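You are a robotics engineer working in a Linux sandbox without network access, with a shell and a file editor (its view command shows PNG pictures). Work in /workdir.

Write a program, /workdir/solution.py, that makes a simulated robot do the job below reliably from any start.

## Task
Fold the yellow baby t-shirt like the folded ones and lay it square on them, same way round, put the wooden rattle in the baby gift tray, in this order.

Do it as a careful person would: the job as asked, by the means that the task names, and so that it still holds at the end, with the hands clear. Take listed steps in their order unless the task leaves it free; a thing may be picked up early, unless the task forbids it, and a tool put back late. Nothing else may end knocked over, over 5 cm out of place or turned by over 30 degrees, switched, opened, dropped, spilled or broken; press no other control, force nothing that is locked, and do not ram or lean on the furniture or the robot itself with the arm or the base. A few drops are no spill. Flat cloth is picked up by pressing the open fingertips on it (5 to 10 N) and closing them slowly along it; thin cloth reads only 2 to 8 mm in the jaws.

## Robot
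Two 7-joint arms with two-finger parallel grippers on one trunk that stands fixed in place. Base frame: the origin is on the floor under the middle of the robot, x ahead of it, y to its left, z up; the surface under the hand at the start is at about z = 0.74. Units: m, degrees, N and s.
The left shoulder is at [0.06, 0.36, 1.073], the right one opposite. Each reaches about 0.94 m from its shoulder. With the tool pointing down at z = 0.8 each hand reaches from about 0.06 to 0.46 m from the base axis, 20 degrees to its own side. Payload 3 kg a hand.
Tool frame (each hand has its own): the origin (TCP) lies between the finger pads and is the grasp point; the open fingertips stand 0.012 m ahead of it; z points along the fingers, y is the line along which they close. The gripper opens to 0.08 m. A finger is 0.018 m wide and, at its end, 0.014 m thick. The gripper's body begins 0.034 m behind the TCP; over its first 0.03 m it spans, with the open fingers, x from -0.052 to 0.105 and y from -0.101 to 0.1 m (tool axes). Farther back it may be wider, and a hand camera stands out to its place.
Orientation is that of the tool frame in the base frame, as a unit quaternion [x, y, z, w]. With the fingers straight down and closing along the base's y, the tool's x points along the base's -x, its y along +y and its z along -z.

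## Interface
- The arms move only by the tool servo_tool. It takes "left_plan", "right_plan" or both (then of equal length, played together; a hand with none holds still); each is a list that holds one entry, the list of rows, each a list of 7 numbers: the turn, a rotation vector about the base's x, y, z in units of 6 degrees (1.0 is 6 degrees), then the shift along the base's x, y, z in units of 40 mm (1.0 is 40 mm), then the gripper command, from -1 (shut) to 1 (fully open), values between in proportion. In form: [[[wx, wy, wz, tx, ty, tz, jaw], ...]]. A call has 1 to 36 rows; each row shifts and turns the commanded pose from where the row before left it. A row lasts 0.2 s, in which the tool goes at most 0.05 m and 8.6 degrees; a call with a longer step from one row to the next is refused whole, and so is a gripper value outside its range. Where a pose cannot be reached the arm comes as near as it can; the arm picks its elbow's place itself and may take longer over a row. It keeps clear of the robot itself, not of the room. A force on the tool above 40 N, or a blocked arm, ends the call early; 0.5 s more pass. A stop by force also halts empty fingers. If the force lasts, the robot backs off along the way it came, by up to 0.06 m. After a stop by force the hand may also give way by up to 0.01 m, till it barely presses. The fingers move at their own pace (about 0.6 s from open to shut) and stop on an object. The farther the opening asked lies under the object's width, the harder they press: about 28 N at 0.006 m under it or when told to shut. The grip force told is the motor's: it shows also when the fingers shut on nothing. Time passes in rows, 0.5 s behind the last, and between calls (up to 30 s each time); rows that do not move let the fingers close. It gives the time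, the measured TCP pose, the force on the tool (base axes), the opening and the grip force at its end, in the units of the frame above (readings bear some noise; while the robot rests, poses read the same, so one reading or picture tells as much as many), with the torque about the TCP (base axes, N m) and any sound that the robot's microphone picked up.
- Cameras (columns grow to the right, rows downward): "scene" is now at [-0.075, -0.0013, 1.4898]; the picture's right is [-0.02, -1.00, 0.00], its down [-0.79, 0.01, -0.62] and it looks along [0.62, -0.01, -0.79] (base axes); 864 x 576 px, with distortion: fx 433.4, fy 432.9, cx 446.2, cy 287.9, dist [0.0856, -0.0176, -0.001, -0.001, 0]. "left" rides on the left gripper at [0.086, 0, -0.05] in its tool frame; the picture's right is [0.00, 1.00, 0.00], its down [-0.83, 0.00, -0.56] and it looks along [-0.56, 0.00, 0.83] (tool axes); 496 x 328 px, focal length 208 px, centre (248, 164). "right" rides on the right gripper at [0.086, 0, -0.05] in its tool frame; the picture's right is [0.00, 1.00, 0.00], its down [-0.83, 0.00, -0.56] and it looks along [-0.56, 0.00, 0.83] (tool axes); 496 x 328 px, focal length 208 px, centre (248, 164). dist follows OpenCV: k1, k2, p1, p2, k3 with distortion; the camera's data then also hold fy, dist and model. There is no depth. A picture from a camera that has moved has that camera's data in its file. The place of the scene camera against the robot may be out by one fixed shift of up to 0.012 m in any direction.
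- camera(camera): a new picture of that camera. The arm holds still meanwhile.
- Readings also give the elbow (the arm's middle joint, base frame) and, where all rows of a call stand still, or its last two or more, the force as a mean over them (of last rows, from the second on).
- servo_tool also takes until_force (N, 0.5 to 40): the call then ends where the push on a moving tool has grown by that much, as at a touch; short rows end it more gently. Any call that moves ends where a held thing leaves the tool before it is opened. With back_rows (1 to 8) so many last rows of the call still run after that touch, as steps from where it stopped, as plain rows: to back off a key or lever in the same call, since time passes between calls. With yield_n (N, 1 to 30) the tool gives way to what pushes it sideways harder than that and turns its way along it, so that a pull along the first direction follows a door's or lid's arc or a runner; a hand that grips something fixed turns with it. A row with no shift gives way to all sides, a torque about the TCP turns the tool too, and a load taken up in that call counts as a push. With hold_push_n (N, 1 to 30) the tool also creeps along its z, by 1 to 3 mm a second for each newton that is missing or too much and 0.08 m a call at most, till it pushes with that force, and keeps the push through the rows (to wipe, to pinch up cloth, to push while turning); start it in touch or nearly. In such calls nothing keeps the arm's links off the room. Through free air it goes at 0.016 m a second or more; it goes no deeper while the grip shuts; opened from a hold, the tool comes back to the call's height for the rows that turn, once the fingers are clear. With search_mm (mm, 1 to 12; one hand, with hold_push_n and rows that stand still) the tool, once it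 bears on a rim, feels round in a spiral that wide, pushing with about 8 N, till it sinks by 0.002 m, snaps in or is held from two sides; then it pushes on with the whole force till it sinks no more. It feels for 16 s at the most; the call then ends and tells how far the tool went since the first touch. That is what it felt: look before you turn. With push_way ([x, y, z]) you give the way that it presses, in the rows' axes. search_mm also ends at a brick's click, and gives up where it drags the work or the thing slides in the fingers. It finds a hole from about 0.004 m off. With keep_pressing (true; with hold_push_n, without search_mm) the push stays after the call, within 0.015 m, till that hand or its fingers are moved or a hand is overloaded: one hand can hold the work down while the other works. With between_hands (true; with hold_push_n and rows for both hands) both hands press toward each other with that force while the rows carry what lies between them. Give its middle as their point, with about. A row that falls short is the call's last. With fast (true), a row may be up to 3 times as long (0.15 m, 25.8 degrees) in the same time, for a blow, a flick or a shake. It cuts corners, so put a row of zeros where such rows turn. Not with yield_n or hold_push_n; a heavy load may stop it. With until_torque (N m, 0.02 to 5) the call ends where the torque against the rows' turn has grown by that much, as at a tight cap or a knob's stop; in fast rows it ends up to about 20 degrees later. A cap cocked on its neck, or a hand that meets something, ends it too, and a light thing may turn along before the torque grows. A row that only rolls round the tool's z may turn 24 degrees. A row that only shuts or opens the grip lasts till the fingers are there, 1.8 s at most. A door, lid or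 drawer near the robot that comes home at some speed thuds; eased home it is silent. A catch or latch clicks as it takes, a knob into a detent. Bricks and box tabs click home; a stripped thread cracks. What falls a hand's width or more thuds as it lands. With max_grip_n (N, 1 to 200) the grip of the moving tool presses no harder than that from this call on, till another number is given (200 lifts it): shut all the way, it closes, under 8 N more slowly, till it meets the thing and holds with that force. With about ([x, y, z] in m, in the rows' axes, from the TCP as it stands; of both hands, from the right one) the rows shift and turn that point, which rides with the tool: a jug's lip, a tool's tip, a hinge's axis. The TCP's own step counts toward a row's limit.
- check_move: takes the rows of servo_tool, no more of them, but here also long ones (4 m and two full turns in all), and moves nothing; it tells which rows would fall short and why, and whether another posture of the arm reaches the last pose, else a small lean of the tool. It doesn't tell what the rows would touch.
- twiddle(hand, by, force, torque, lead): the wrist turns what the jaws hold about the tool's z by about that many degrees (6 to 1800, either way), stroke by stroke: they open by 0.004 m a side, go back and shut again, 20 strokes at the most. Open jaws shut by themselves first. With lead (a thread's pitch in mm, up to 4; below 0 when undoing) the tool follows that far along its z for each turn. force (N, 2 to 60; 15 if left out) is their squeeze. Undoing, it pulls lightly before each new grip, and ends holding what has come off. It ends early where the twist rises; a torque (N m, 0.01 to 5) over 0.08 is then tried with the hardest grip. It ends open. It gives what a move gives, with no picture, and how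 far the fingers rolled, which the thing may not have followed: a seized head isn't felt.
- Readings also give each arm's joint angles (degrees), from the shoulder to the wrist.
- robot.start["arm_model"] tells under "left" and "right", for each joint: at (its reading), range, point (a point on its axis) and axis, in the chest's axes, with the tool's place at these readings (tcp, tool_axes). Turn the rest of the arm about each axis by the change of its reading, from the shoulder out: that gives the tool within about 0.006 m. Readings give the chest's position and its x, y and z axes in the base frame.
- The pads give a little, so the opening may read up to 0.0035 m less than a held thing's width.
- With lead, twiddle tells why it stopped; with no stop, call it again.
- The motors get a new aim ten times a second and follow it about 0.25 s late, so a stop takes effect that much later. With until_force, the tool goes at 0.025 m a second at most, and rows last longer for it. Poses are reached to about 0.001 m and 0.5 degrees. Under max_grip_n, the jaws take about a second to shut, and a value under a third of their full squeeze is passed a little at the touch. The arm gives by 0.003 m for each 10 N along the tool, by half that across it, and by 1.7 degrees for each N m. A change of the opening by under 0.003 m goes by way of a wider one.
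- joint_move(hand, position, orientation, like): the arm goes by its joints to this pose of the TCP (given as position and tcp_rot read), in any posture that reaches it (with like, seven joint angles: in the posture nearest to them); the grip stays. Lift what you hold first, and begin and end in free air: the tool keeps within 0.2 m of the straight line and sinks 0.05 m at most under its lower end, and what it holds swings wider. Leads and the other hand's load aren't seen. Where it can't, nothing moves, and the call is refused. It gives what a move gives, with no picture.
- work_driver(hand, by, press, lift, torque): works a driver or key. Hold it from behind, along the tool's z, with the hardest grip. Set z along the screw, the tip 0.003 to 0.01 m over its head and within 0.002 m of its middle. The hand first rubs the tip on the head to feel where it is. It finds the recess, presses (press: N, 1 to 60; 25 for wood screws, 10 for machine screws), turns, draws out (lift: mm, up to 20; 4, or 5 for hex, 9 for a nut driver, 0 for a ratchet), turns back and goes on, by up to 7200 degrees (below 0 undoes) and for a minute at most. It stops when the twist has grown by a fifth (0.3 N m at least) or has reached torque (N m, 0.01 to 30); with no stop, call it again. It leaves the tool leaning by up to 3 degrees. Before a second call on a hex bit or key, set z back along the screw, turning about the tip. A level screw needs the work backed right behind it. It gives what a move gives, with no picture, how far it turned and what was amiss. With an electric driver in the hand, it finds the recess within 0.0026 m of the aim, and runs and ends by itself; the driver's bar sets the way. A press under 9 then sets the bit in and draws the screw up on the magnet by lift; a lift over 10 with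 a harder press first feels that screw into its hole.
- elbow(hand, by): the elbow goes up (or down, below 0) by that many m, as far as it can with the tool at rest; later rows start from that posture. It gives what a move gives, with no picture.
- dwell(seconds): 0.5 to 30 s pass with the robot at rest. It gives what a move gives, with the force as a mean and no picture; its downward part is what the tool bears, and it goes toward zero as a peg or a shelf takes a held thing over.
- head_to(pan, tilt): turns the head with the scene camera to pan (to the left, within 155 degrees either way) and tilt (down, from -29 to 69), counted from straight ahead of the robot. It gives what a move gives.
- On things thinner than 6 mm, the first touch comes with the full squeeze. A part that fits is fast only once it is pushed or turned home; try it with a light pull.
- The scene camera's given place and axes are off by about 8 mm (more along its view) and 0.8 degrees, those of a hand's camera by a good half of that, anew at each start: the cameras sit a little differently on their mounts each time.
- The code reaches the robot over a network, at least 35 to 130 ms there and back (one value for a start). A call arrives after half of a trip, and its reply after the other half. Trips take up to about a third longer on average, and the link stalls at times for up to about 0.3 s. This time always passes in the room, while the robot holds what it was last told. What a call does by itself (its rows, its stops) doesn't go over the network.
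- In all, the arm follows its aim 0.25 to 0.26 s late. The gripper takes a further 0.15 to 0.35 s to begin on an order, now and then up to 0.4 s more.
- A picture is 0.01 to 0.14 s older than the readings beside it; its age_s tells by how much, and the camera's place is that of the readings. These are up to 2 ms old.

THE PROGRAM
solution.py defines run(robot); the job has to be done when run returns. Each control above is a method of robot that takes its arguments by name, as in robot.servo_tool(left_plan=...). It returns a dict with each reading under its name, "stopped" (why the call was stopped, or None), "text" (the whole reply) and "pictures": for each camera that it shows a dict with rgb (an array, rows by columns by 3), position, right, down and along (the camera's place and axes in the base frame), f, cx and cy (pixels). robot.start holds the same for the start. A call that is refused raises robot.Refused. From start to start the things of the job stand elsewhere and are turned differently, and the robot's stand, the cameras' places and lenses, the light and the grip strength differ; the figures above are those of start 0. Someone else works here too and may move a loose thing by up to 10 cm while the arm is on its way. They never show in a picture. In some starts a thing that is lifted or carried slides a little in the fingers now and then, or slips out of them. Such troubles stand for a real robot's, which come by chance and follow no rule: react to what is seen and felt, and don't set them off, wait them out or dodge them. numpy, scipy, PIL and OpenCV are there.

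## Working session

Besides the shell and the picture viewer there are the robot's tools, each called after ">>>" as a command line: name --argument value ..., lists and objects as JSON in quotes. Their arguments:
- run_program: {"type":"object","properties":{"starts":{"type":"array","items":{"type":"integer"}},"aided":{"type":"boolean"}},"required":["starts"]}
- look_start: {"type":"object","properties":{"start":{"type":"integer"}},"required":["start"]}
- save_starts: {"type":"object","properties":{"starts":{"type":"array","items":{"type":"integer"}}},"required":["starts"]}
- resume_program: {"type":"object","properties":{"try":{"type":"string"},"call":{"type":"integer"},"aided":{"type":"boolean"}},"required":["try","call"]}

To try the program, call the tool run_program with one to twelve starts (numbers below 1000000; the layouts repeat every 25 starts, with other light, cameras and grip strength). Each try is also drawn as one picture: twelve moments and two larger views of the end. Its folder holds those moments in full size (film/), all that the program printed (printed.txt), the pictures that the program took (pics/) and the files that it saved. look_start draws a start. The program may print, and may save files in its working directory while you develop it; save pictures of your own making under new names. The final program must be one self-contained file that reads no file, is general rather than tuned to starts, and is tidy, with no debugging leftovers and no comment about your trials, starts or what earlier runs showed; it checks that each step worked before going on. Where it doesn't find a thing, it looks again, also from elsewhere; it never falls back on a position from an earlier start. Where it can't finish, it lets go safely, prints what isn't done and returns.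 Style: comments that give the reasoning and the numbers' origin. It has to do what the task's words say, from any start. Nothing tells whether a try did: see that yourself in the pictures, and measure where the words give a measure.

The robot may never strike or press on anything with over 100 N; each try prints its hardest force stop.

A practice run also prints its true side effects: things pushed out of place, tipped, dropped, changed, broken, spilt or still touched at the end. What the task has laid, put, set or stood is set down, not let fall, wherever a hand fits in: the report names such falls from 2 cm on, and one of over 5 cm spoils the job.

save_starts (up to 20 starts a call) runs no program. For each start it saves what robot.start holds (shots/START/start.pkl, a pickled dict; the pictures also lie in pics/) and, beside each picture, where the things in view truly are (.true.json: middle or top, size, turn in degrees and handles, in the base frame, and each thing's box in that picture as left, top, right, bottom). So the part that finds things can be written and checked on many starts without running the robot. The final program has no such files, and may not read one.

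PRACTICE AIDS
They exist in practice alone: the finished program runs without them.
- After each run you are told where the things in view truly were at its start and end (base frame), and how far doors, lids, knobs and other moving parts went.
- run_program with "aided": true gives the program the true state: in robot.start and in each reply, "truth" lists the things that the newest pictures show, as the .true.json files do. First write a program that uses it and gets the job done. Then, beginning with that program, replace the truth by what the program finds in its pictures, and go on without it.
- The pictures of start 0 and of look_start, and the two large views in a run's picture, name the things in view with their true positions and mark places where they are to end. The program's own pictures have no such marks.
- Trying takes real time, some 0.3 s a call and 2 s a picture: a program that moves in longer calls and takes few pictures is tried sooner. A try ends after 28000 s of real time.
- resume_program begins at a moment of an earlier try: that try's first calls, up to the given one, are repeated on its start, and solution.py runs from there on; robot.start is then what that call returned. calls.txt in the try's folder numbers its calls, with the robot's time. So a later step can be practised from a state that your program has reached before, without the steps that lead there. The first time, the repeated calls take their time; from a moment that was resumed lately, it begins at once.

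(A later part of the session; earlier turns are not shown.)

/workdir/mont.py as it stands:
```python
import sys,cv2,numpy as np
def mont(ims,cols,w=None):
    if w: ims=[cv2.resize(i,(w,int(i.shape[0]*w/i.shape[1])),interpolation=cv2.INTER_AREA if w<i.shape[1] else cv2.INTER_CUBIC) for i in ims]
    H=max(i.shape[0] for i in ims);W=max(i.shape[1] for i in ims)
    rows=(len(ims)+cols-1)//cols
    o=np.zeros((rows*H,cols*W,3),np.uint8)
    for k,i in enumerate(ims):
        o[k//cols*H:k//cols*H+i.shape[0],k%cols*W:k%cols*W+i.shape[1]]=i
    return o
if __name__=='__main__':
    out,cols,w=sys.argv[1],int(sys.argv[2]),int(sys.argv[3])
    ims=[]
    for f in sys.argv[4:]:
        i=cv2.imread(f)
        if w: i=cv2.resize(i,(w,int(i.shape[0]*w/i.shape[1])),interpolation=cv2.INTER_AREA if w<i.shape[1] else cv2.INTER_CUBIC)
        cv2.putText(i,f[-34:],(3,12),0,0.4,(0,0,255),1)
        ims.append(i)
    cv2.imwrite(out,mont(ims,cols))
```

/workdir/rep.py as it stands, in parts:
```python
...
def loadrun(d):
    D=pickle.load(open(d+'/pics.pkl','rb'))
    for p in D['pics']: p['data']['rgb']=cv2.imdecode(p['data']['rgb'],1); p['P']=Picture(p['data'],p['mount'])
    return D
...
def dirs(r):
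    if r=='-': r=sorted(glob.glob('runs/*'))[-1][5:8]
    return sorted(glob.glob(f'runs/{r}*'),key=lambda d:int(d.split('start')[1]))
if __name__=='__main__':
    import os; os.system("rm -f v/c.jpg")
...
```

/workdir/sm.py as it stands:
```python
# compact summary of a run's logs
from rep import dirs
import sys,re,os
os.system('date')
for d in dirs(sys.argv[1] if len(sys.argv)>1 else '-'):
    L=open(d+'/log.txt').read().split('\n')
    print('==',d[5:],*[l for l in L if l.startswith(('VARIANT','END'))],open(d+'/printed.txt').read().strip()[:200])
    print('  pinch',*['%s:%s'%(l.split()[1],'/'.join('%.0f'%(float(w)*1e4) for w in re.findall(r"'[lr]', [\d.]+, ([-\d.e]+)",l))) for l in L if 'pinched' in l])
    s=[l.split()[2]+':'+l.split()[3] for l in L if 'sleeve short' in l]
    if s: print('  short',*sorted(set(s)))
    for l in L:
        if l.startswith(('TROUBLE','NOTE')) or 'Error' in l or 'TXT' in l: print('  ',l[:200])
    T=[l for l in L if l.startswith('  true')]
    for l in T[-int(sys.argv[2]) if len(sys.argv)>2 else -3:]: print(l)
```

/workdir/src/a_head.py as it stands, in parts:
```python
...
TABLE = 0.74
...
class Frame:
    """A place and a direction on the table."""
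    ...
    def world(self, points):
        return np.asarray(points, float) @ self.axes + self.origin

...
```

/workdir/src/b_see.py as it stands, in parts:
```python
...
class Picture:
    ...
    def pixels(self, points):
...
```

>>> run_program --starts '[25,26,27,28,29,30,31,32,35,36,37,38]' --aided true

```text
start 25: the program ran to its end; ended at 272 s after 129 calls; force stops 0; side effects: none; picture: runs/038_start25/film.png
truly, at the start (base frame, m): yellow baby t-shirt middle [0.489, -0.143, 0.761], its own corners (two of the hem, then the upper outer ends) [[0.415, -0.211, 0.742], [0.467, -0.204, 0.761], [0.567, -0.237, 0.743], [0.467, -0.045, 0.741]], the middle of its top edge [0.569, -0.186, 0.748], 26% lying open; wooden rattle middle [0.734, 0.141, 0.76], turned -70.0 degrees; tray top [0.482, 0.197, 0.745], turned -91.0 degrees; long lavender rose middle [0.696, 0.368, 0.754], turned 180.0 degrees; folded baby t-shirt middle [0.537, 0.195, 0.775], turned -90.0 degrees; folded baby t-shirt middle [0.537, 0.194, 0.755], turned -91.0 degrees; short lavender rose middle [0.574, 0.412, 0.754], turned 0.0 degrees; long lavender rose middle [0.696, 0.457, 0.754], turned 180.0 degrees; baby gift tray middle [0.482, 0.197, 0.751], turned -91.0 degrees; short lavender rose middle [0.574, 0.502, 0.754], turned 0.0 degrees; short lavender rose middle [0.575, 0.562, 0.754], turned 0.0 degrees; handle peg middle [0.565, -0.531, 0.771], turned -90.0 degrees; short lavender rose middle [0.575, 0.622, 0.754], turned 0.0 degrees; peg block middle [0.565, -0.555, 0.757], turned -90.0 degrees; handle peg middle [0.565, -0.579, 0.771], turned -90.0 degrees
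truly, at the end (base frame, m): yellow baby t-shirt middle [0.538, 0.2, 0.799], its own corners (two of the hem, then the upper outer ends) [[0.618, 0.267, 0.787], [0.604, 0.18, 0.795], [0.571, 0.25, 0.809], [0.591, 0.16, 0.796]], the middle of its top edge [0.622, 0.188, 0.789], 25% lying open; wooden rattle middle [0.356, 0.198, 0.765], turned -90.0 degrees; tray top [0.482, 0.197, 0.745], turned -91.0 degrees; handle peg middle [0.565, -0.531, 0.771], turned -90.0 degrees; handle peg middle [0.565, -0.579, 0.771], turned -90.0 degrees; long lavender rose middle [0.696, 0.457, 0.754], turned 180.0 degrees; peg block middle [0.565, -0.555, 0.757], turned -90.0 degrees; long lavender rose middle [0.696, 0.368, 0.754], turned 180.0 degrees; eight-sided vase middle [0.55, 0.74, 0.84], turned -68.0 degrees; short divider middle [0.675, -0.555, 0.768], turned 0.0 degrees; short lavender rose middle [0.574, 0.502, 0.754], turned 0.0 degrees; short lavender rose middle [0.575, 0.562, 0.754], turned 0.0 degrees; short lavender rose middle [0.574, 0.412, 0.754], turned 0.0 degrees; stem grid middle [0.392, 0.74, 0.774], turned -68.0 degrees; short lavender rose middle [0.575, 0.622, 0.754], turned 0.0 degrees; long divider middle [0.75, -0.519, 0.768], turned 0.0 degrees

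start 26: the program ran to its end; ended at 307 s after 136 calls; force stops 0; side effects: none; picture: runs/038_start26/film.png
truly, at the start (base frame, m): yellow baby t-shirt middle [0.587, -0.08, 0.761], its own corners (two of the hem, then the upper outer ends) [[0.524, -0.158, 0.742], [0.575, -0.144, 0.761], [0.679, -0.161, 0.743], [0.551, 0.013, 0.741]], the middle of its top edge [0.673, -0.111, 0.748], 27% lying open; wooden rattle middle [0.831, 0.087, 0.76], turned 116.0 degrees; tray top [0.583, 0.189, 0.745], turned -97.0 degrees; folded baby t-shirt middle [0.637, 0.181, 0.775], turned -96.0 degrees; long lavender rose middle [0.796, 0.368, 0.754], turned 180.0 degrees; folded baby t-shirt middle [0.637, 0.176, 0.755], turned -97.0 degrees; baby gift tray middle [0.583, 0.189, 0.751], turned -97.0 degrees; long lavender rose middle [0.796, 0.457, 0.754], turned 180.0 degrees; short lavender rose middle [0.674, 0.412, 0.754], turned 0.0 degrees; short lavender rose middle [0.674, 0.502, 0.754], turned 0.0 degrees; handle peg middle [0.665, -0.531, 0.771], turned -90.0 degrees; short lavender rose middle [0.675, 0.562, 0.754], turned 0.0 degrees; peg block middle [0.665, -0.555, 0.757], turned -90.0 degrees; handle peg middle [0.665, -0.579, 0.771], turned -90.0 degrees
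truly, at the end (base frame, m): yellow baby t-shirt middle [0.634, 0.188, 0.799], its own corners (two of the hem, then the upper outer ends) [[0.718, 0.221, 0.795], [0.715, 0.146, 0.791], [0.667, 0.232, 0.801], [0.666, 0.138, 0.798]], the middle of its top edge [0.718, 0.163, 0.79], 25% lying open; wooden rattle middle [0.461, 0.223, 0.765], turned 83.0 degrees; tray top [0.583, 0.191, 0.745], turned -96.0 degrees; handle peg middle [0.665, -0.531, 0.771], turned -90.0 degrees; handle peg middle [0.665, -0.579, 0.771], turned -90.0 degrees; long lavender rose middle [0.796, 0.457, 0.754], turned 180.0 degrees; peg block middle [0.665, -0.555, 0.757], turned -90.0 degrees; stem grid middle [0.492, 0.74, 0.774], turned -68.0 degrees; long lavender rose middle [0.796, 0.368, 0.754], turned 180.0 degrees; eight-sided vase middle [0.65, 0.74, 0.84], turned -68.0 degrees; short divider middle [0.775, -0.555, 0.768], turned 0.0 degrees; short lavender rose middle [0.674, 0.502, 0.754], turned 0.0 degrees; short lavender rose middle [0.675, 0.562, 0.754], turned 0.0 degrees; short lavender rose middle [0.674, 0.412, 0.754], turned 0.0 degrees; short lavender rose middle [0.675, 0.622, 0.754], turned 0.0 degrees

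start 27: the program ran to its end; ended at 247 s after 113 calls; force stops 0; side effects: none; picture: runs/038_start27/film.png
truly, at the start (base frame, m): yellow baby t-shirt middle [0.453, 0.011, 0.761], its own corners (two of the hem, then the upper outer ends) [[0.389, -0.066, 0.742], [0.44, -0.053, 0.761], [0.544, -0.071, 0.743], [0.418, 0.105, 0.741]], the middle of its top edge [0.539, -0.02, 0.748], 26% lying open; wooden rattle middle [0.784, 0.337, 0.76], turned -87.0 degrees; tray top [0.482, 0.29, 0.745], turned -82.0 degrees; folded baby t-shirt middle [0.536, 0.296, 0.775], turned -81.0 degrees; folded baby t-shirt middle [0.538, 0.302, 0.755], turned -82.0 degrees; long lavender rose middle [0.646, 0.518, 0.754], turned 180.0 degrees; short lavender rose middle [0.524, 0.562, 0.754], turned 0.0 degrees; baby gift tray middle [0.482, 0.29, 0.751], turned -82.0 degrees; long lavender rose middle [0.646, 0.607, 0.754], turned 180.0 degrees; short lavender rose middle [0.524, 0.652, 0.754], turned 0.0 degrees; short lavender rose middle [0.524, 0.712, 0.754], turned 0.0 degrees; handle peg middle [0.515, -0.381, 0.771], turned -90.0 degrees
truly, at the end (base frame, m): yellow baby t-shirt middle [0.564, -0.085, 0.749], its own corners (two of the hem, then the upper outer ends) [[0.706, -0.083, 0.767], [0.717, -0.087, 0.76], [0.498, -0.085, 0.757], [0.499, -0.118, 0.759]], the middle of its top edge [0.408, -0.104, 0.742], 47% lying open; wooden rattle middle [0.784, 0.337, 0.76], turned -87.0 degrees; tray top [0.482, 0.29, 0.745], turned -82.0 degrees; handle peg middle [0.515, -0.429, 0.771], turned -90.0 degrees; long lavender rose middle [0.646, 0.518, 0.754], turned 180.0 degrees; handle peg middle [0.515, -0.381, 0.771], turned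 -90.0 degrees; peg block middle [0.515, -0.405, 0.757], turned -90.0 degrees; long lavender rose middle [0.646, 0.607, 0.754], turned 180.0 degrees; short lavender rose middle [0.524, 0.562, 0.754], turned 0.0 degrees; short divider middle [0.625, -0.405, 0.768], turned 0.0 degrees; folded baby t-shirt middle [0.536, 0.296, 0.775], turned -81.0 degrees; folded baby t-shirt middle [0.538, 0.302, 0.755], turned -82.0 degrees; baby gift tray middle [0.482, 0.29, 0.751], turned -82.0 degrees; short lavender rose middle [0.524, 0.652, 0.754], turned 0.0 degrees; short divider middle [0.7, -0.441, 0.768], turned 0.0 degrees; long divider middle [0.7, -0.369, 0.768], turned 0.0 degrees
Not done: stopped in row 1 (left hand): the arm was blocked (arm near the other arm); the commanded pose is now the measured one

start 28: the program ran to its end; ended at 269 s after 121 calls; force stops 0; side effects: none; picture: runs/038_start28/film.png
truly, at the start (base frame, m): yellow baby t-shirt middle [0.539, -0.177, 0.761], its own corners (two of the hem, then the upper outer ends) [[0.479, -0.258, 0.742], [0.529, -0.241, 0.761], [0.634, -0.255, 0.743], [0.499, -0.085, 0.741]], the middle of its top edge [0.626, -0.204, 0.748], 27% lying open; wooden rattle middle [0.826, 0.136, 0.76], turned 147.0 degrees; tray top [0.482, 0.084, 0.745], turned -96.0 degrees; long lavender rose middle [0.696, 0.268, 0.754], turned 180.0 degrees; short lavender rose middle [0.574, 0.312, 0.754], turned 0.0 degrees; folded baby t-shirt middle [0.536, 0.077, 0.775], turned -95.0 degrees; long lavender rose middle [0.696, 0.357, 0.754], turned 180.0 degrees; folded baby t-shirt middle [0.536, 0.073, 0.755], turned -96.0 degrees; short lavender rose middle [0.574, 0.402, 0.754], turned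 0.0 degrees; baby gift tray middle [0.482, 0.084, 0.751], turned -96.0 degrees; short lavender rose middle [0.574, 0.462, 0.754], turned 0.0 degrees; short lavender rose middle [0.575, 0.522, 0.754], turned 0.0 degrees
truly, at the end (base frame, m): yellow baby t-shirt middle [0.538, 0.093, 0.799], its own corners (two of the hem, then the upper outer ends) [[0.617, 0.134, 0.794], [0.604, 0.046, 0.79], [0.591, 0.134, 0.807], [0.587, 0.052, 0.798]], the middle of its top edge [0.625, 0.092, 0.787], 26% lying open; wooden rattle middle [0.36, 0.116, 0.765], turned 87.0 degrees; tray top [0.483, 0.093, 0.745], turned -94.0 degrees; eight-sided vase middle [0.55, 0.64, 0.84], turned -68.0 degrees; handle peg middle [0.565, -0.631, 0.771], turned -90.0 degrees; stem grid middle [0.392, 0.64, 0.774], turned -68.0 degrees; long lavender rose middle [0.696, 0.357, 0.754], turned 180.0 degrees; handle peg middle [0.565, -0.679, 0.771], turned -90.0 degrees; peg block middle [0.565, -0.655, 0.757], turned -90.0 degrees; short lavender rose middle [0.575, 0.522, 0.754], turned 0.0 degrees; short lavender rose middle [0.574, 0.462, 0.754], turned 0.0 degrees; short lavender rose middle [0.574, 0.402, 0.754], turned 0.0 degrees; long lavender rose middle [0.696, 0.268, 0.754], turned 180.0 degrees; short divider middle [0.675, -0.655, 0.768], turned 0.0 degrees; short lavender rose middle [0.574, 0.312, 0.754], turned 0.0 degrees; long divider middle [0.75, -0.619, 0.768], turned 0.0 degrees

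start 29: the program ran to its end; ended at 276 s after 129 calls; force stops 0; side effects: none; picture: runs/038_start29/film.png
truly, at the start (base frame, m): yellow baby t-shirt middle [0.494, -0.116, 0.761], its own corners (two of the hem, then the upper outer ends) [[0.41, -0.171, 0.742], [0.463, -0.173, 0.761], [0.556, -0.222, 0.743], [0.49, -0.016, 0.741]], the middle of its top edge [0.567, -0.172, 0.748], 27% lying open; wooden rattle middle [0.783, 0.171, 0.76], turned 179.0 degrees; tray top [0.476, 0.18, 0.745], turned -86.0 degrees; folded baby t-shirt middle [0.531, 0.182, 0.775], turned -86.0 degrees; folded baby t-shirt middle [0.533, 0.185, 0.755], turned -87.0 degrees; baby gift tray middle [0.476, 0.18, 0.751], turned -86.0 degrees; long lavender rose middle [0.696, 0.368, 0.754], turned 180.0 degrees; long lavender rose middle [0.696, 0.457, 0.754], turned 180.0 degrees; short lavender rose middle [0.574, 0.412, 0.754], turned 0.0 degrees; handle peg middle [0.565, -0.531, 0.771], turned -90.0 degrees
truly, at the end (base frame, m): yellow baby t-shirt middle [0.524, 0.18, 0.8], its own corners (two of the hem, then the upper outer ends) [[0.611, 0.217, 0.794], [0.592, 0.149, 0.798], [0.559, 0.222, 0.81], [0.544, 0.116, 0.794]], the middle of its top edge [0.618, 0.178, 0.797], 26% lying open; wooden rattle middle [0.35, 0.181, 0.765], turned 95.0 degrees; tray top [0.476, 0.18, 0.745], turned -86.0 degrees; handle peg middle [0.565, -0.531, 0.771], turned -90.0 degrees; handle peg middle [0.565, -0.579, 0.771], turned -90.0 degrees; long lavender rose middle [0.696, 0.457, 0.754], turned 180.0 degrees; peg block middle [0.565, -0.555, 0.757], turned -90.0 degrees; long lavender rose middle [0.696, 0.368, 0.754], turned 180.0 degrees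; eight-sided vase middle [0.55, 0.74, 0.84], turned -68.0 degrees; short lavender rose middle [0.574, 0.502, 0.754], turned 0.0 degrees; short divider middle [0.675, -0.555, 0.768], turned 0.0 degrees; short lavender rose middle [0.575, 0.562, 0.754], turned 0.0 degrees; short lavender rose middle [0.574, 0.412, 0.754], turned 0.0 degrees; stem grid middle [0.392, 0.74, 0.774], turned -68.0 degrees; short lavender rose middle [0.575, 0.622, 0.754], turned 0.0 degrees; long divider middle [0.75, -0.519, 0.768], turned 0.0 degrees

start 30: the program ran to its end; ended at 309 s after 143 calls; force stops 0; side effects: none; picture: runs/038_start30/film.png
truly, at the start (base frame, m): yellow baby t-shirt middle [0.516, -0.098, 0.762], its own corners (two of the hem, then the upper outer ends) [[0.433, -0.16, 0.742], [0.488, -0.157, 0.76], [0.585, -0.201, 0.743], [0.505, 0.001, 0.755]], the middle of its top edge [0.591, -0.153, 0.749], 26% lying open; wooden rattle middle [0.8, 0.051, 0.76], turned 61.0 degrees; tray top [0.47, 0.103, 0.745], turned -70.0 degrees; folded baby t-shirt middle [0.522, 0.121, 0.775], turned -69.0 degrees; folded baby t-shirt middle [0.522, 0.127, 0.755], turned -70.0 degrees; long lavender rose middle [0.646, 0.318, 0.754], turned 180.0 degrees; baby gift tray middle [0.47, 0.103, 0.751], turned -70.0 degrees; long lavender rose middle [0.646, 0.407, 0.754], turned 180.0 degrees; handle peg middle [0.515, -0.581, 0.771], turned -90.0 degrees; short lavender rose middle [0.524, 0.362, 0.754], turned 0.0 degrees; long divider middle [0.7, -0.569, 0.768], turned 0.0 degrees; peg block middle [0.515, -0.605, 0.757], turned -90.0 degrees; short divider middle [0.625, -0.605, 0.768], turned 0.0 degrees; handle peg middle [0.515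, -0.629, 0.771], turned -90.0 degrees; short lavender rose middle [0.524, 0.452, 0.754], turned 0.0 degrees
truly, at the end (base frame, m): yellow baby t-shirt middle [0.502, 0.122, 0.797], its own corners (two of the hem, then the upper outer ends) [[0.587, 0.179, 0.798], [0.599, 0.12, 0.802], [0.449, 0.143, 0.799], [0.516, 0.116, 0.79]], the middle of its top edge [0.578, 0.151, 0.802], 29% lying open; wooden rattle middle [0.349, 0.067, 0.765], turned 112.0 degrees; tray top [0.47, 0.104, 0.745], turned -70.0 degrees; handle peg middle [0.515, -0.581, 0.771], turned -90.0 degrees; handle peg middle [0.515, -0.629, 0.771], turned -90.0 degrees; eight-sided vase middle [0.5, 0.69, 0.84], turned -68.0 degrees; long lavender rose middle [0.646, 0.407, 0.754], turned 180.0 degrees; peg block middle [0.515, -0.605, 0.757], turned -90.0 degrees; short lavender rose middle [0.525, 0.512, 0.754], turned 0.0 degrees; short lavender rose middle [0.524, 0.452, 0.754], turned 0.0 degrees; short divider middle [0.625, -0.605, 0.768], turned 0.0 degrees; short lavender rose middle [0.525, 0.572, 0.754], turned 0.0 degrees; long lavender rose middle [0.646, 0.318, 0.754], turned 180.0 degrees; stem grid middle [0.342, 0.69, 0.774], turned -68.0 degrees; short lavender rose middle [0.524, 0.362, 0.754], turned 0.0 degrees; long divider middle [0.7, -0.569, 0.768], turned 0.0 degrees

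start 31: the program ran to its end; ended at 268 s after 130 calls; force stops 0; side effects: none; picture: runs/038_start31/film.png
truly, at the start (base frame, m): yellow baby t-shirt middle [0.467, -0.232, 0.761], its own corners (two of the hem, then the upper outer ends) [[0.44, -0.328, 0.742], [0.481, -0.295, 0.761], [0.583, -0.27, 0.743], [0.397, -0.16, 0.741]], the middle of its top edge [0.558, -0.226, 0.748], 27% lying open; wooden rattle middle [0.739, 0.199, 0.76], turned 69.0 degrees; tray top [0.463, 0.083, 0.745], turned -86.0 degrees; folded baby t-shirt middle [0.518, 0.085, 0.775], turned -86.0 degrees; folded baby t-shirt middle [0.52, 0.088, 0.755], turned -87.0 degrees; long lavender rose middle [0.646, 0.318, 0.754], turned 180.0 degrees; baby gift tray middle [0.463, 0.083, 0.751], turned -86.0 degrees; short lavender rose middle [0.524, 0.362, 0.754], turned 0.0 degrees; long lavender rose middle [0.646, 0.407, 0.754], turned 180.0 degrees; short lavender rose middle [0.524, 0.452, 0.754], turned 0.0 degrees; short lavender rose middle [0.525, 0.512, 0.754], turned 0.0 degrees; handle peg middle [0.515, -0.581, 0.771], turned -90.0 degrees
truly, at the end (base frame, m): yellow baby t-shirt middle [0.511, 0.085, 0.799], its own corners (two of the hem, then the upper outer ends) [[0.585, 0.128, 0.788], [0.591, 0.054, 0.796], [0.546, 0.135, 0.809], [0.548, 0.04, 0.797]], the middle of its top edge [0.598, 0.076, 0.793], 26% lying open; wooden rattle middle [0.338, 0.086, 0.765], turned 95.0 degrees; tray top [0.463, 0.083, 0.745], turned -86.0 degrees; handle peg middle [0.515, -0.581, 0.771], turned -90.0 degrees; handle peg middle [0.515, -0.629, 0.771], turned -90.0 degrees; eight-sided vase middle [0.5, 0.69, 0.84], turned -68.0 degrees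; long lavender rose middle [0.646, 0.407, 0.754], turned 180.0 degrees; peg block middle [0.515, -0.605, 0.757], turned -90.0 degrees; short lavender rose middle [0.525, 0.512, 0.754], turned 0.0 degrees; short lavender rose middle [0.524, 0.452, 0.754], turned 0.0 degrees; short lavender rose middle [0.525, 0.572, 0.754], turned 0.0 degrees; short divider middle [0.625, -0.605, 0.768], turned 0.0 degrees; long lavender rose middle [0.646, 0.318, 0.754], turned 180.0 degrees; stem grid middle [0.342, 0.69, 0.774], turned -68.0 degrees; short lavender rose middle [0.524, 0.362, 0.754], turned 0.0 degrees; long divider middle [0.7, -0.569, 0.768], turned 0.0 degrees

start 32: the program ran to its end; ended at 212 s after 101 calls; force stops 0; side effects: bg tee is still touched; picture: runs/038_start32/film.png
truly, at the start (base frame, m): yellow baby t-shirt middle [0.407, -0.243, 0.761], its own corners (two of the hem, then the upper outer ends) [[0.346, -0.323, 0.742], [0.397, -0.307, 0.761], [0.501, -0.322, 0.743], [0.369, -0.151, 0.741]], the middle of its top edge [0.494, -0.271, 0.748], 27% lying open; wooden rattle middle [0.759, 0.045, 0.76], turned 145.0 degrees; tray top [0.451, 0.044, 0.745], turned -87.0 degrees; short lavender rose middle [0.524, 0.262, 0.754], turned 0.0 degrees; folded baby t-shirt middle [0.506, 0.045, 0.775], turned -87.0 degrees; long lavender rose middle [0.646, 0.218, 0.754], turned 180.0 degrees; folded baby t-shirt middle [0.508, 0.047, 0.755], turned -88.0 degrees; short lavender rose middle [0.524, 0.352, 0.754], turned 0.0 degrees; long lavender rose middle [0.646, 0.307, 0.754], turned 180.0 degrees; baby gift tray middle [0.451, 0.044, 0.751], turned -87.0 degrees; handle peg middle [0.515, -0.681, 0.771],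 turned -90.0 degrees; short lavender rose middle [0.524, 0.412, 0.754], turned 0.0 degrees; peg block middle [0.515, -0.705, 0.757], turned -90.0 degrees; handle peg middle [0.515, -0.729, 0.771], turned -90.0 degrees; short lavender rose middle [0.524, 0.472, 0.754], turned 0.0 degrees; short divider middle [0.625, -0.705, 0.768], turned 0.0 degrees
truly, at the end (base frame, m): yellow baby t-shirt middle [0.574, 0.051, 0.828], its own corners (two of the hem, then the upper outer ends) [[0.613, 0.078, 0.774], [0.599, 0.025, 0.781], [0.608, 0.105, 0.803], [0.6, 0.002, 0.801]], the middle of its top edge [0.635, 0.05, 0.75], 17% lying open; wooden rattle middle [0.759, 0.045, 0.76], turned 145.0 degrees; tray top [0.453, 0.048, 0.745], turned -86.0 degrees; folded baby t-shirt middle [0.508, 0.05, 0.775], turned -85.0 degrees; folded baby t-shirt middle [0.51, 0.053, 0.755], turned -87.0 degrees; long lavender rose middle [0.646, 0.218, 0.754], turned 180.0 degrees; baby gift tray middle [0.453, 0.048, 0.751], turned -86.0 degrees; short lavender rose middle [0.524, 0.262, 0.754], turned 0.0 degrees; long lavender rose middle [0.646, 0.307, 0.754], turned 180.0 degrees; short lavender rose middle [0.524, 0.352, 0.754], turned 0.0 degrees; short lavender rose middle [0.524, 0.412, 0.754], turned 0.0 degrees; short lavender rose middle [0.524, 0.472, 0.754], turned 0.0 degrees
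Not done: stopped in row 6 (left hand): the arm was blocked (arm near the other arm); the commanded pose is now the measured one

start 35: the program ran to its end; ended at 267 s after 127 calls; force stops 0; side effects: none; picture: runs/038_start35/film.png
truly, at the start (base frame, m): yellow baby t-shirt middle [0.424, -0.129, 0.761], its own corners (two of the hem, then the upper outer ends) [[0.362, -0.208, 0.742], [0.413, -0.193, 0.761], [0.517, -0.209, 0.743], [0.387, -0.036, 0.741]], the middle of its top edge [0.51, -0.159, 0.748], 27% lying open; wooden rattle middle [0.777, 0.127, 0.76], turned 122.0 degrees; tray top [0.492, 0.13, 0.745], turned -93.0 degrees; folded baby t-shirt middle [0.546, 0.126, 0.775], turned -92.0 degrees; folded baby t-shirt middle [0.546, 0.124, 0.755], turned -93.0 degrees; baby gift tray middle [0.492, 0.13, 0.751], turned -93.0 degrees; long lavender rose middle [0.646, 0.318, 0.754], turned 180.0 degrees; short lavender rose middle [0.524, 0.362, 0.754], turned 0.0 degrees; long lavender rose middle [0.646, 0.407, 0.754], turned 180.0 degrees; short lavender rose middle [0.524, 0.452, 0.754], turned 0.0 degrees; handle peg middle [0.515, -0.581, 0.771], turned -90.0 degrees
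truly, at the end (base frame, m): yellow baby t-shirt middle [0.541, 0.124, 0.8], its own corners (two of the hem, then the upper outer ends) [[0.616, 0.16, 0.787], [0.607, 0.077, 0.787], [0.585, 0.172, 0.805], [0.564, 0.065, 0.796]], the middle of its top edge [0.632, 0.117, 0.787], 26% lying open; wooden rattle middle [0.366, 0.144, 0.765], turned 89.0 degrees; tray top [0.492, 0.13, 0.745], turned -93.0 degrees; handle peg middle [0.515, -0.581, 0.771], turned -90.0 degrees; handle peg middle [0.515, -0.629, 0.771], turned -90.0 degrees; eight-sided vase middle [0.5, 0.69, 0.84], turned -68.0 degrees; long lavender rose middle [0.646, 0.407, 0.754], turned 180.0 degrees; peg block middle [0.515, -0.605, 0.757], turned -90.0 degrees; short lavender rose middle [0.525, 0.512, 0.754], turned 0.0 degrees; short lavender rose middle [0.524, 0.452, 0.754], turned 0.0 degrees; short lavender rose middle [0.525, 0.572, 0.754], turned 0.0 degrees; short divider middle [0.625, -0.605, 0.768], turned 0.0 degrees; long lavender rose middle [0.646, 0.318, 0.754], turned 180.0 degrees; stem grid middle [0.342, 0.69, 0.774], turned -68.0 degrees; short lavender rose middle [0.524, 0.362, 0.754], turned 0.0 degrees; long divider middle [0.7, -0.569, 0.768], turned 0.0 degrees

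start 36: the program ran to its end; ended at 231 s after 112 calls; force stops 0; side effects: none; picture: runs/038_start36/film.png
truly, at the start (base frame, m): yellow baby t-shirt middle [0.514, -0.185, 0.761], its own corners (two of the hem, then the upper outer ends) [[0.451, -0.263, 0.742], [0.502, -0.249, 0.761], [0.606, -0.266, 0.743], [0.478, -0.092, 0.741]], the middle of its top edge [0.6, -0.215, 0.748], 27% lying open; wooden rattle middle [0.744, 0.128, 0.76], turned -97.0 degrees; tray top [0.474, 0.055, 0.745], turned -92.0 degrees; folded baby t-shirt middle [0.528, 0.051, 0.775], turned -92.0 degrees; folded baby t-shirt middle [0.528, 0.05, 0.755], turned -93.0 degrees; baby gift tray middle [0.474, 0.055, 0.751], turned -92.0 degrees; long lavender rose middle [0.696, 0.268, 0.754], turned 180.0 degrees; short lavender rose middle [0.574, 0.312, 0.754], turned 0.0 degrees; long lavender rose middle [0.696, 0.357, 0.754], turned 180.0 degrees; short lavender rose middle [0.574, 0.402, 0.754], turned 0.0 degrees
truly, at the end (base frame, m): yellow baby t-shirt middle [0.531, -0.29, 0.751], its own corners (two of the hem, then the upper outer ends) [[0.654, -0.232, 0.764], [0.666, -0.247, 0.759], [0.47, -0.29, 0.758], [0.432, -0.369, 0.768]], the middle of its top edge [0.385, -0.333, 0.742], 43% lying open; wooden rattle middle [0.744, 0.128, 0.76], turned -97.0 degrees; tray top [0.481, 0.063, 0.745], turned -89.0 degrees; eight-sided vase middle [0.55, 0.64, 0.84], turned -68.0 degrees; stem grid middle [0.392, 0.64, 0.774], turned -68.0 degrees; handle peg middle [0.565, -0.631, 0.771], turned -90.0 degrees; long lavender rose middle [0.696, 0.357, 0.754], turned 180.0 degrees; handle peg middle [0.565, -0.679, 0.771], turned -90.0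 degrees; peg block middle [0.565, -0.655, 0.757], turned -90.0 degrees; short lavender rose middle [0.575, 0.522, 0.754], turned 0.0 degrees; short lavender rose middle [0.574, 0.462, 0.754], turned 0.0 degrees; short lavender rose middle [0.574, 0.402, 0.754], turned 0.0 degrees; long lavender rose middle [0.696, 0.268, 0.754], turned 180.0 degrees; short divider middle [0.675, -0.655, 0.768], turned 0.0 degrees; short lavender rose middle [0.574, 0.312, 0.754], turned 0.0 degrees; long divider middle [0.75, -0.619, 0.768], turned 0.0 degrees
Not done: the fingers have not caught the cloth

start 37: the program ran to its end; ended at 293 s after 136 calls; force stops 0; side effects: none; picture: runs/038_start37/film.png
truly, at the start (base frame, m): yellow baby t-shirt middle [0.488, -0.172, 0.761], its own corners (two of the hem, then the upper outer ends) [[0.456, -0.266, 0.742], [0.499, -0.236, 0.761], [0.603, -0.217, 0.743], [0.423, -0.096, 0.741]], the middle of its top edge [0.58, -0.171, 0.748], 26% lying open; wooden rattle middle [0.757, 0.217, 0.76], turned -159.0 degrees; tray top [0.454, 0.138, 0.745], turned -98.0 degrees; long lavender rose middle [0.646, 0.368, 0.754], turned 180.0 degrees; folded baby t-shirt middle [0.508, 0.129, 0.775], turned -98.0 degrees; long lavender rose middle [0.646, 0.457, 0.754], turned 180.0 degrees; short lavender rose middle [0.524, 0.412, 0.754], turned 0.0 degrees; folded baby t-shirt middle [0.508, 0.123, 0.755], turned -99.0 degrees; baby gift tray middle [0.454, 0.138, 0.751], turned -98.0 degrees; short lavender rose middle [0.524, 0.502, 0.754], turned 0.0 degrees; short lavender rose middle [0.525, 0.562, 0.754], turned 0.0 degrees; short lavender rose middle [0.525, 0.622, 0.754], turned 0.0 degrees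; long divider middle [0.7, -0.519, 0.768], turned 0.0 degrees
truly, at the end (base frame, m): yellow baby t-shirt middle [0.5, 0.136, 0.799], its own corners (two of the hem, then the upper outer ends) [[0.581, 0.133, 0.79], [0.569, 0.099, 0.805], [0.541, 0.191, 0.802], [0.523, 0.082, 0.798]], the middle of its top edge [0.587, 0.123, 0.797], 25% lying open; wooden rattle middle [0.332, 0.164, 0.765], turned 81.0 degrees; handle peg middle [0.515, -0.531, 0.771], turned -90.0 degrees; handle peg middle [0.515, -0.579, 0.771], turned -90.0 degrees; long lavender rose middle [0.646, 0.457, 0.754], turned 180.0 degrees; peg block middle [0.515, -0.555, 0.757], turned -90.0 degrees; long lavender rose middle [0.646, 0.368, 0.754], turned 180.0 degrees; short divider middle [0.625, -0.555, 0.768], turned 0.0 degrees; short lavender rose middle [0.524, 0.502, 0.754], turned 0.0 degrees; eight-sided vase middle [0.5, 0.74, 0.84], turned -68.0 degrees; short lavender rose middle [0.525, 0.562, 0.754], turned 0.0 degrees; short lavender rose middle [0.524, 0.412, 0.754], turned 0.0 degrees; short lavender rose middle [0.525, 0.622, 0.754], turned 0.0 degrees; long divider middle [0.7, -0.519, 0.768], turned 0.0 degrees; short divider middle [0.7, -0.591, 0.768], turned 0.0 degrees; stem grid middle [0.342, 0.74, 0.774], turned -68.0 degrees

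start 38: the program ran to its end; ended at 268 s after 126 calls; force stops 0; side effects: none; picture: runs/038_start38/film.png
truly, at the start (base frame, m): yellow baby t-shirt middle [0.447, -0.153, 0.761], its own corners (two of the hem, then the upper outer ends) [[0.37, -0.218, 0.742], [0.423, -0.214, 0.761], [0.522, -0.251, 0.743], [0.429, -0.055, 0.741]], the middle of its top edge [0.526, -0.2, 0.748], 27% lying open; wooden rattle middle [0.737, 0.194, 0.76], turned -93.0 degrees; tray top [0.424, 0.102, 0.745], turned -92.0 degrees; long lavender rose middle [0.646, 0.318, 0.754], turned 180.0 degrees; short lavender rose middle [0.524, 0.362, 0.754], turned 0.0 degrees; folded baby t-shirt middle [0.479, 0.098, 0.775], turned -92.0 degrees; long lavender rose middle [0.646, 0.407, 0.754], turned 180.0 degrees; folded baby t-shirt middle [0.479, 0.097, 0.755], turned -93.0 degrees; short lavender rose middle [0.524, 0.452, 0.754], turned 0.0 degrees; baby gift tray middle [0.424, 0.102, 0.751], turned -92.0 degrees; short lavender rose middle [0.525, 0.512, 0.754], turned 0.0 degrees; short lavender rose middle [0.525, 0.572, 0.754], turned 0.0 degrees; handle peg middle [0.515, -0.581, 0.771], turned -90.0 degrees; long divider middle [0.7, -0.569, 0.768], turned 0.0 degrees; short divider middle [0.625, -0.605, 0.768], turned 0.0 degrees
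truly, at the end (base frame, m): yellow baby t-shirt middle [0.474, 0.096, 0.799], its own corners (two of the hem, then the upper outer ends) [[0.569, 0.138, 0.798], [0.535, 0.035, 0.791], [0.513, 0.135, 0.8], [0.499, 0.039, 0.804]], the middle of its top edge [0.556, 0.072, 0.788], 25% lying open; wooden rattle middle [0.299, 0.104, 0.765], turned -93.0 degrees; tray top [0.424, 0.102, 0.745], turned -92.0 degrees; handle peg middle [0.515, -0.581, 0.771], turned -90.0 degrees; eight-sided vase middle [0.5, 0.69, 0.84], turned -68.0 degrees; handle peg middle [0.515, -0.629, 0.771], turned -90.0 degrees; long lavender rose middle [0.646, 0.407, 0.754], turned 180.0 degrees; peg block middle [0.515, -0.605, 0.757], turned -90.0 degrees; short lavender rose middle [0.525, 0.512, 0.754], turned 0.0 degrees; short lavender rose middle [0.524, 0.452, 0.754], turned 0.0 degrees; short lavender rose middle [0.525, 0.572, 0.754], turned 0.0 degrees; short divider middle [0.625, -0.605, 0.768], turned 0.0 degrees; long lavender rose middle [0.646, 0.318, 0.754], turned 180.0 degrees; stem grid middle [0.342, 0.69, 0.774], turned -68.0 degrees; short lavender rose middle [0.524, 0.362, 0.754], turned 0.0 degrees; long divider middle [0.7, -0.569, 0.768], turned 0.0 degrees
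```

```bash
cd /workdir && python3 sm.py 038 1 | cut -c1-190; cat > m2.py <<'E'
# one column per start, strip pictures in the bench frame
from rep import *
def view(P,f,u0,u1,v,h,s):
    U,V=np.meshgrid(np.arange(u1,u0,-1/s),np.arange(v,-v,-1/s),indexing='ij'); W=f.world(np.dstack([U,V]))
    x,y=P.pixels(np.dstack([W,U*0+TABLE+h])); im=cv2.remap(P.data['rgb'],x.astype('f'),y.astype('f'),cv2.INTER_CUBIC)[:,:,::-1]
    return np.clip(im*(215/np.percentile(im[...,2],95)),0,255).astype(np.uint8)
if __name__=='__main__':
  cols=[]; s=int(sys.argv[2]) if len(sys.argv)>2 else 380
  for d in dirs(sys.argv[1]):
    if len(sys.argv)>3 and d.split('start')[1] not in sys.argv[3].split(','): continue
    D=loadrun(d); b=Frame(*D['job']['bench']); st=Frame(*D['job']['stack']); ims=[]
    for p in D['pics']:
        if p['cam']=='scene' or re.search('survey|spread|see_stack|rattle',p['tag']) or p['n']<45: continue
        if p['cam']=='left': im=view(p['P'],st,-0.13,0.14,0.215,0.055,s)
        else: im=view(p['P'],b,-0.04,0.22 if 'carry' in p['tag'] or 'packet' in p['tag'] else 0.37,0.215,0.008,s)
        cv2.putText(im,'%s #%d'%(d.split('start')[1],p['n']),(2,12),0,0.4,(255,255,255),1); ims.append(im)
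    if ims: cols.append(np.vstack(ims))
  H=max(len(c) for c in cols); cv2.imwrite('v/c.jpg',np.hstack([np.pad(c,((0,H-len(c)),(0,1),(0,0))) for c in cols]))
E
python3 m2.py 038
```

```text
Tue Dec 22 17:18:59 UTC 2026
== 038_start25 VARIANT False 0.09 END 129 real 1053 
  pinch 31:40/41 44:38/30 57:39 66:44 75:38 85:39/56 104:52/67
  true 114 (81,74,47) (69,-13,55) (34,56,69) (56,-34,56) (86,-5,49) top 0.084 0.25
== 038_start26 VARIANT False 0.07 END 136 real 1127 
  pinch 31:38/44 43:38/20 65:36 74:46 83:37 93:31/33 111:75/67
  short 52:1
  true 121 (76,48,55) (83,-27,51) (24,52,61) (35,-41,58) (83,-9,50) top 0.08 0.25
== 038_start27 VARIANT True 0.07 END 113 real 890 Not done: stopped in row 1 (left hand): the arm was blocked (arm near the other arm); the commanded pose is now the measured one
  pinch 31:41/41 43:43/38 69:39 78:70 87:36 96:35 107:36/56
  short 52:1 60:-1 74:-1
     TXT 107 the right forearm leant on something, up to 6 N
   TROUBLE 108 fold_up stopped in row 1 (left hand): the arm was blocked (arm near the other arm); the commanded pose is now the measured one
  true 101 (328,-4,27) (340,-4,12) (121,-6,18) (120,-39,20) (32,-23,2) top 0.045 0.49
== 038_start28 VARIANT False 0.09 END 121 real 941 
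  pinch 31:46/43 43:38/27 56:51 66:33 76:47/64 96:70/70
  true 106 (76,53,54) (70,-36,50) (50,51,67) (53,-31,58) (87,12,47) top 0.082 0.26
== 038_start29 VARIANT False 0.07 END 129 real 995 
  pinch 31:43/43 43:43/30 66:26 75:59 85:49/39 103:67/97
  short 52:1 57:-1
  true 113 (83,31,54) (61,-36,58) (31,38,70) (11,-67,54) (88,-8,57) top 0.081 0.26
== 038_start30 VARIANT True 0.07 END 143 real 1155 
  pinch 31:36/43 43:46/33 61:44 70:39 80:31 89:20 99:41/24 118:91/55
  short 52:-1 66:-1
  true 128 (82,34,58) (74,-26,62) (-60,45,59) (-6,-2,50) (64,10,62) top 0.077 0.29
== 038_start31 VARIANT False 0.09 END 130 real 954 
  pinch 31:44/43 43:28/46 56:42 66:41 75:30 85:53/53 105:61/64
  true 115 (70,39,48) (72,-35,56) (31,49,69) (28,-46,57) (80,-13,53) top 0.079 0.26
== 038_start32 VARIANT False 0.07 END 101 real 873 Not done: stopped in row 6 (left hand): the arm was blocked (arm near the other arm); the commanded pose is now the measured one
  pinch 31:42/39 43:49/28 56:53 66:50 77:44/31 97:65/69
   TROUBLE 100 carry stopped in row 6 (left hand): the arm was blocked (arm near the other arm); the commanded pose is now the measured one
   TROUBLE 101  stopped in row 1 (left hand): the arm was blocked (arm near the other arm); the commanded pose is now the measured one
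  true 90 (8,24,32) (27,-26,27) (59,55,6) (60,-50,13) (28,-1,2) top 0.046 0.23
== 038_start35 VARIANT False 0.07 END 127 real 1055 
  pinch 31:42/46 43:48/25 61:36 71:36 82:41/43 102:65/73
  short 52:1
  true 112 (68,39,47) (65,-44,47) (37,49,65) (23,-59,56) (87,-3,47) top 0.082 0.26
== 038_start36 VARIANT True 0.07 END 112 real 977 Not done: the fingers have not caught the cloth
  pinch 31:53/44 43:47/40 62:45 71:37 80:34 89:34 108:0/27
  short 52:1
   TROUBLE 108 fold_up/pinch the fingers have not caught the cloth
  true 94 (322,14,24) (328,-3,19) (128,12,18) (70,-51,27) (35,-2,2) top 0.042 0.44
== 038_start37 VARIANT False 0.09 END 136 real 1107 
  pinch 31:43/40 43:63/30 61:44 71:40 80:63 90:30/28 110:102/51
  short 52:1
  true 120 (72,16,50) (65,-20,65) (23,67,62) (22,-44,58) (79,7,57) top 0.081 0.25
== 038_start38 VARIANT False 0.07 END 126 real 1061 
  pinch 31:42/39 43:40/31 62:41 71:43 81:28/54 101:32/67
  short 52:1
  true 111 (89,46,58) (61,-59,51) (33,40,60) (25,-57,64) (80,-21,48) top 0.081 0.25
```

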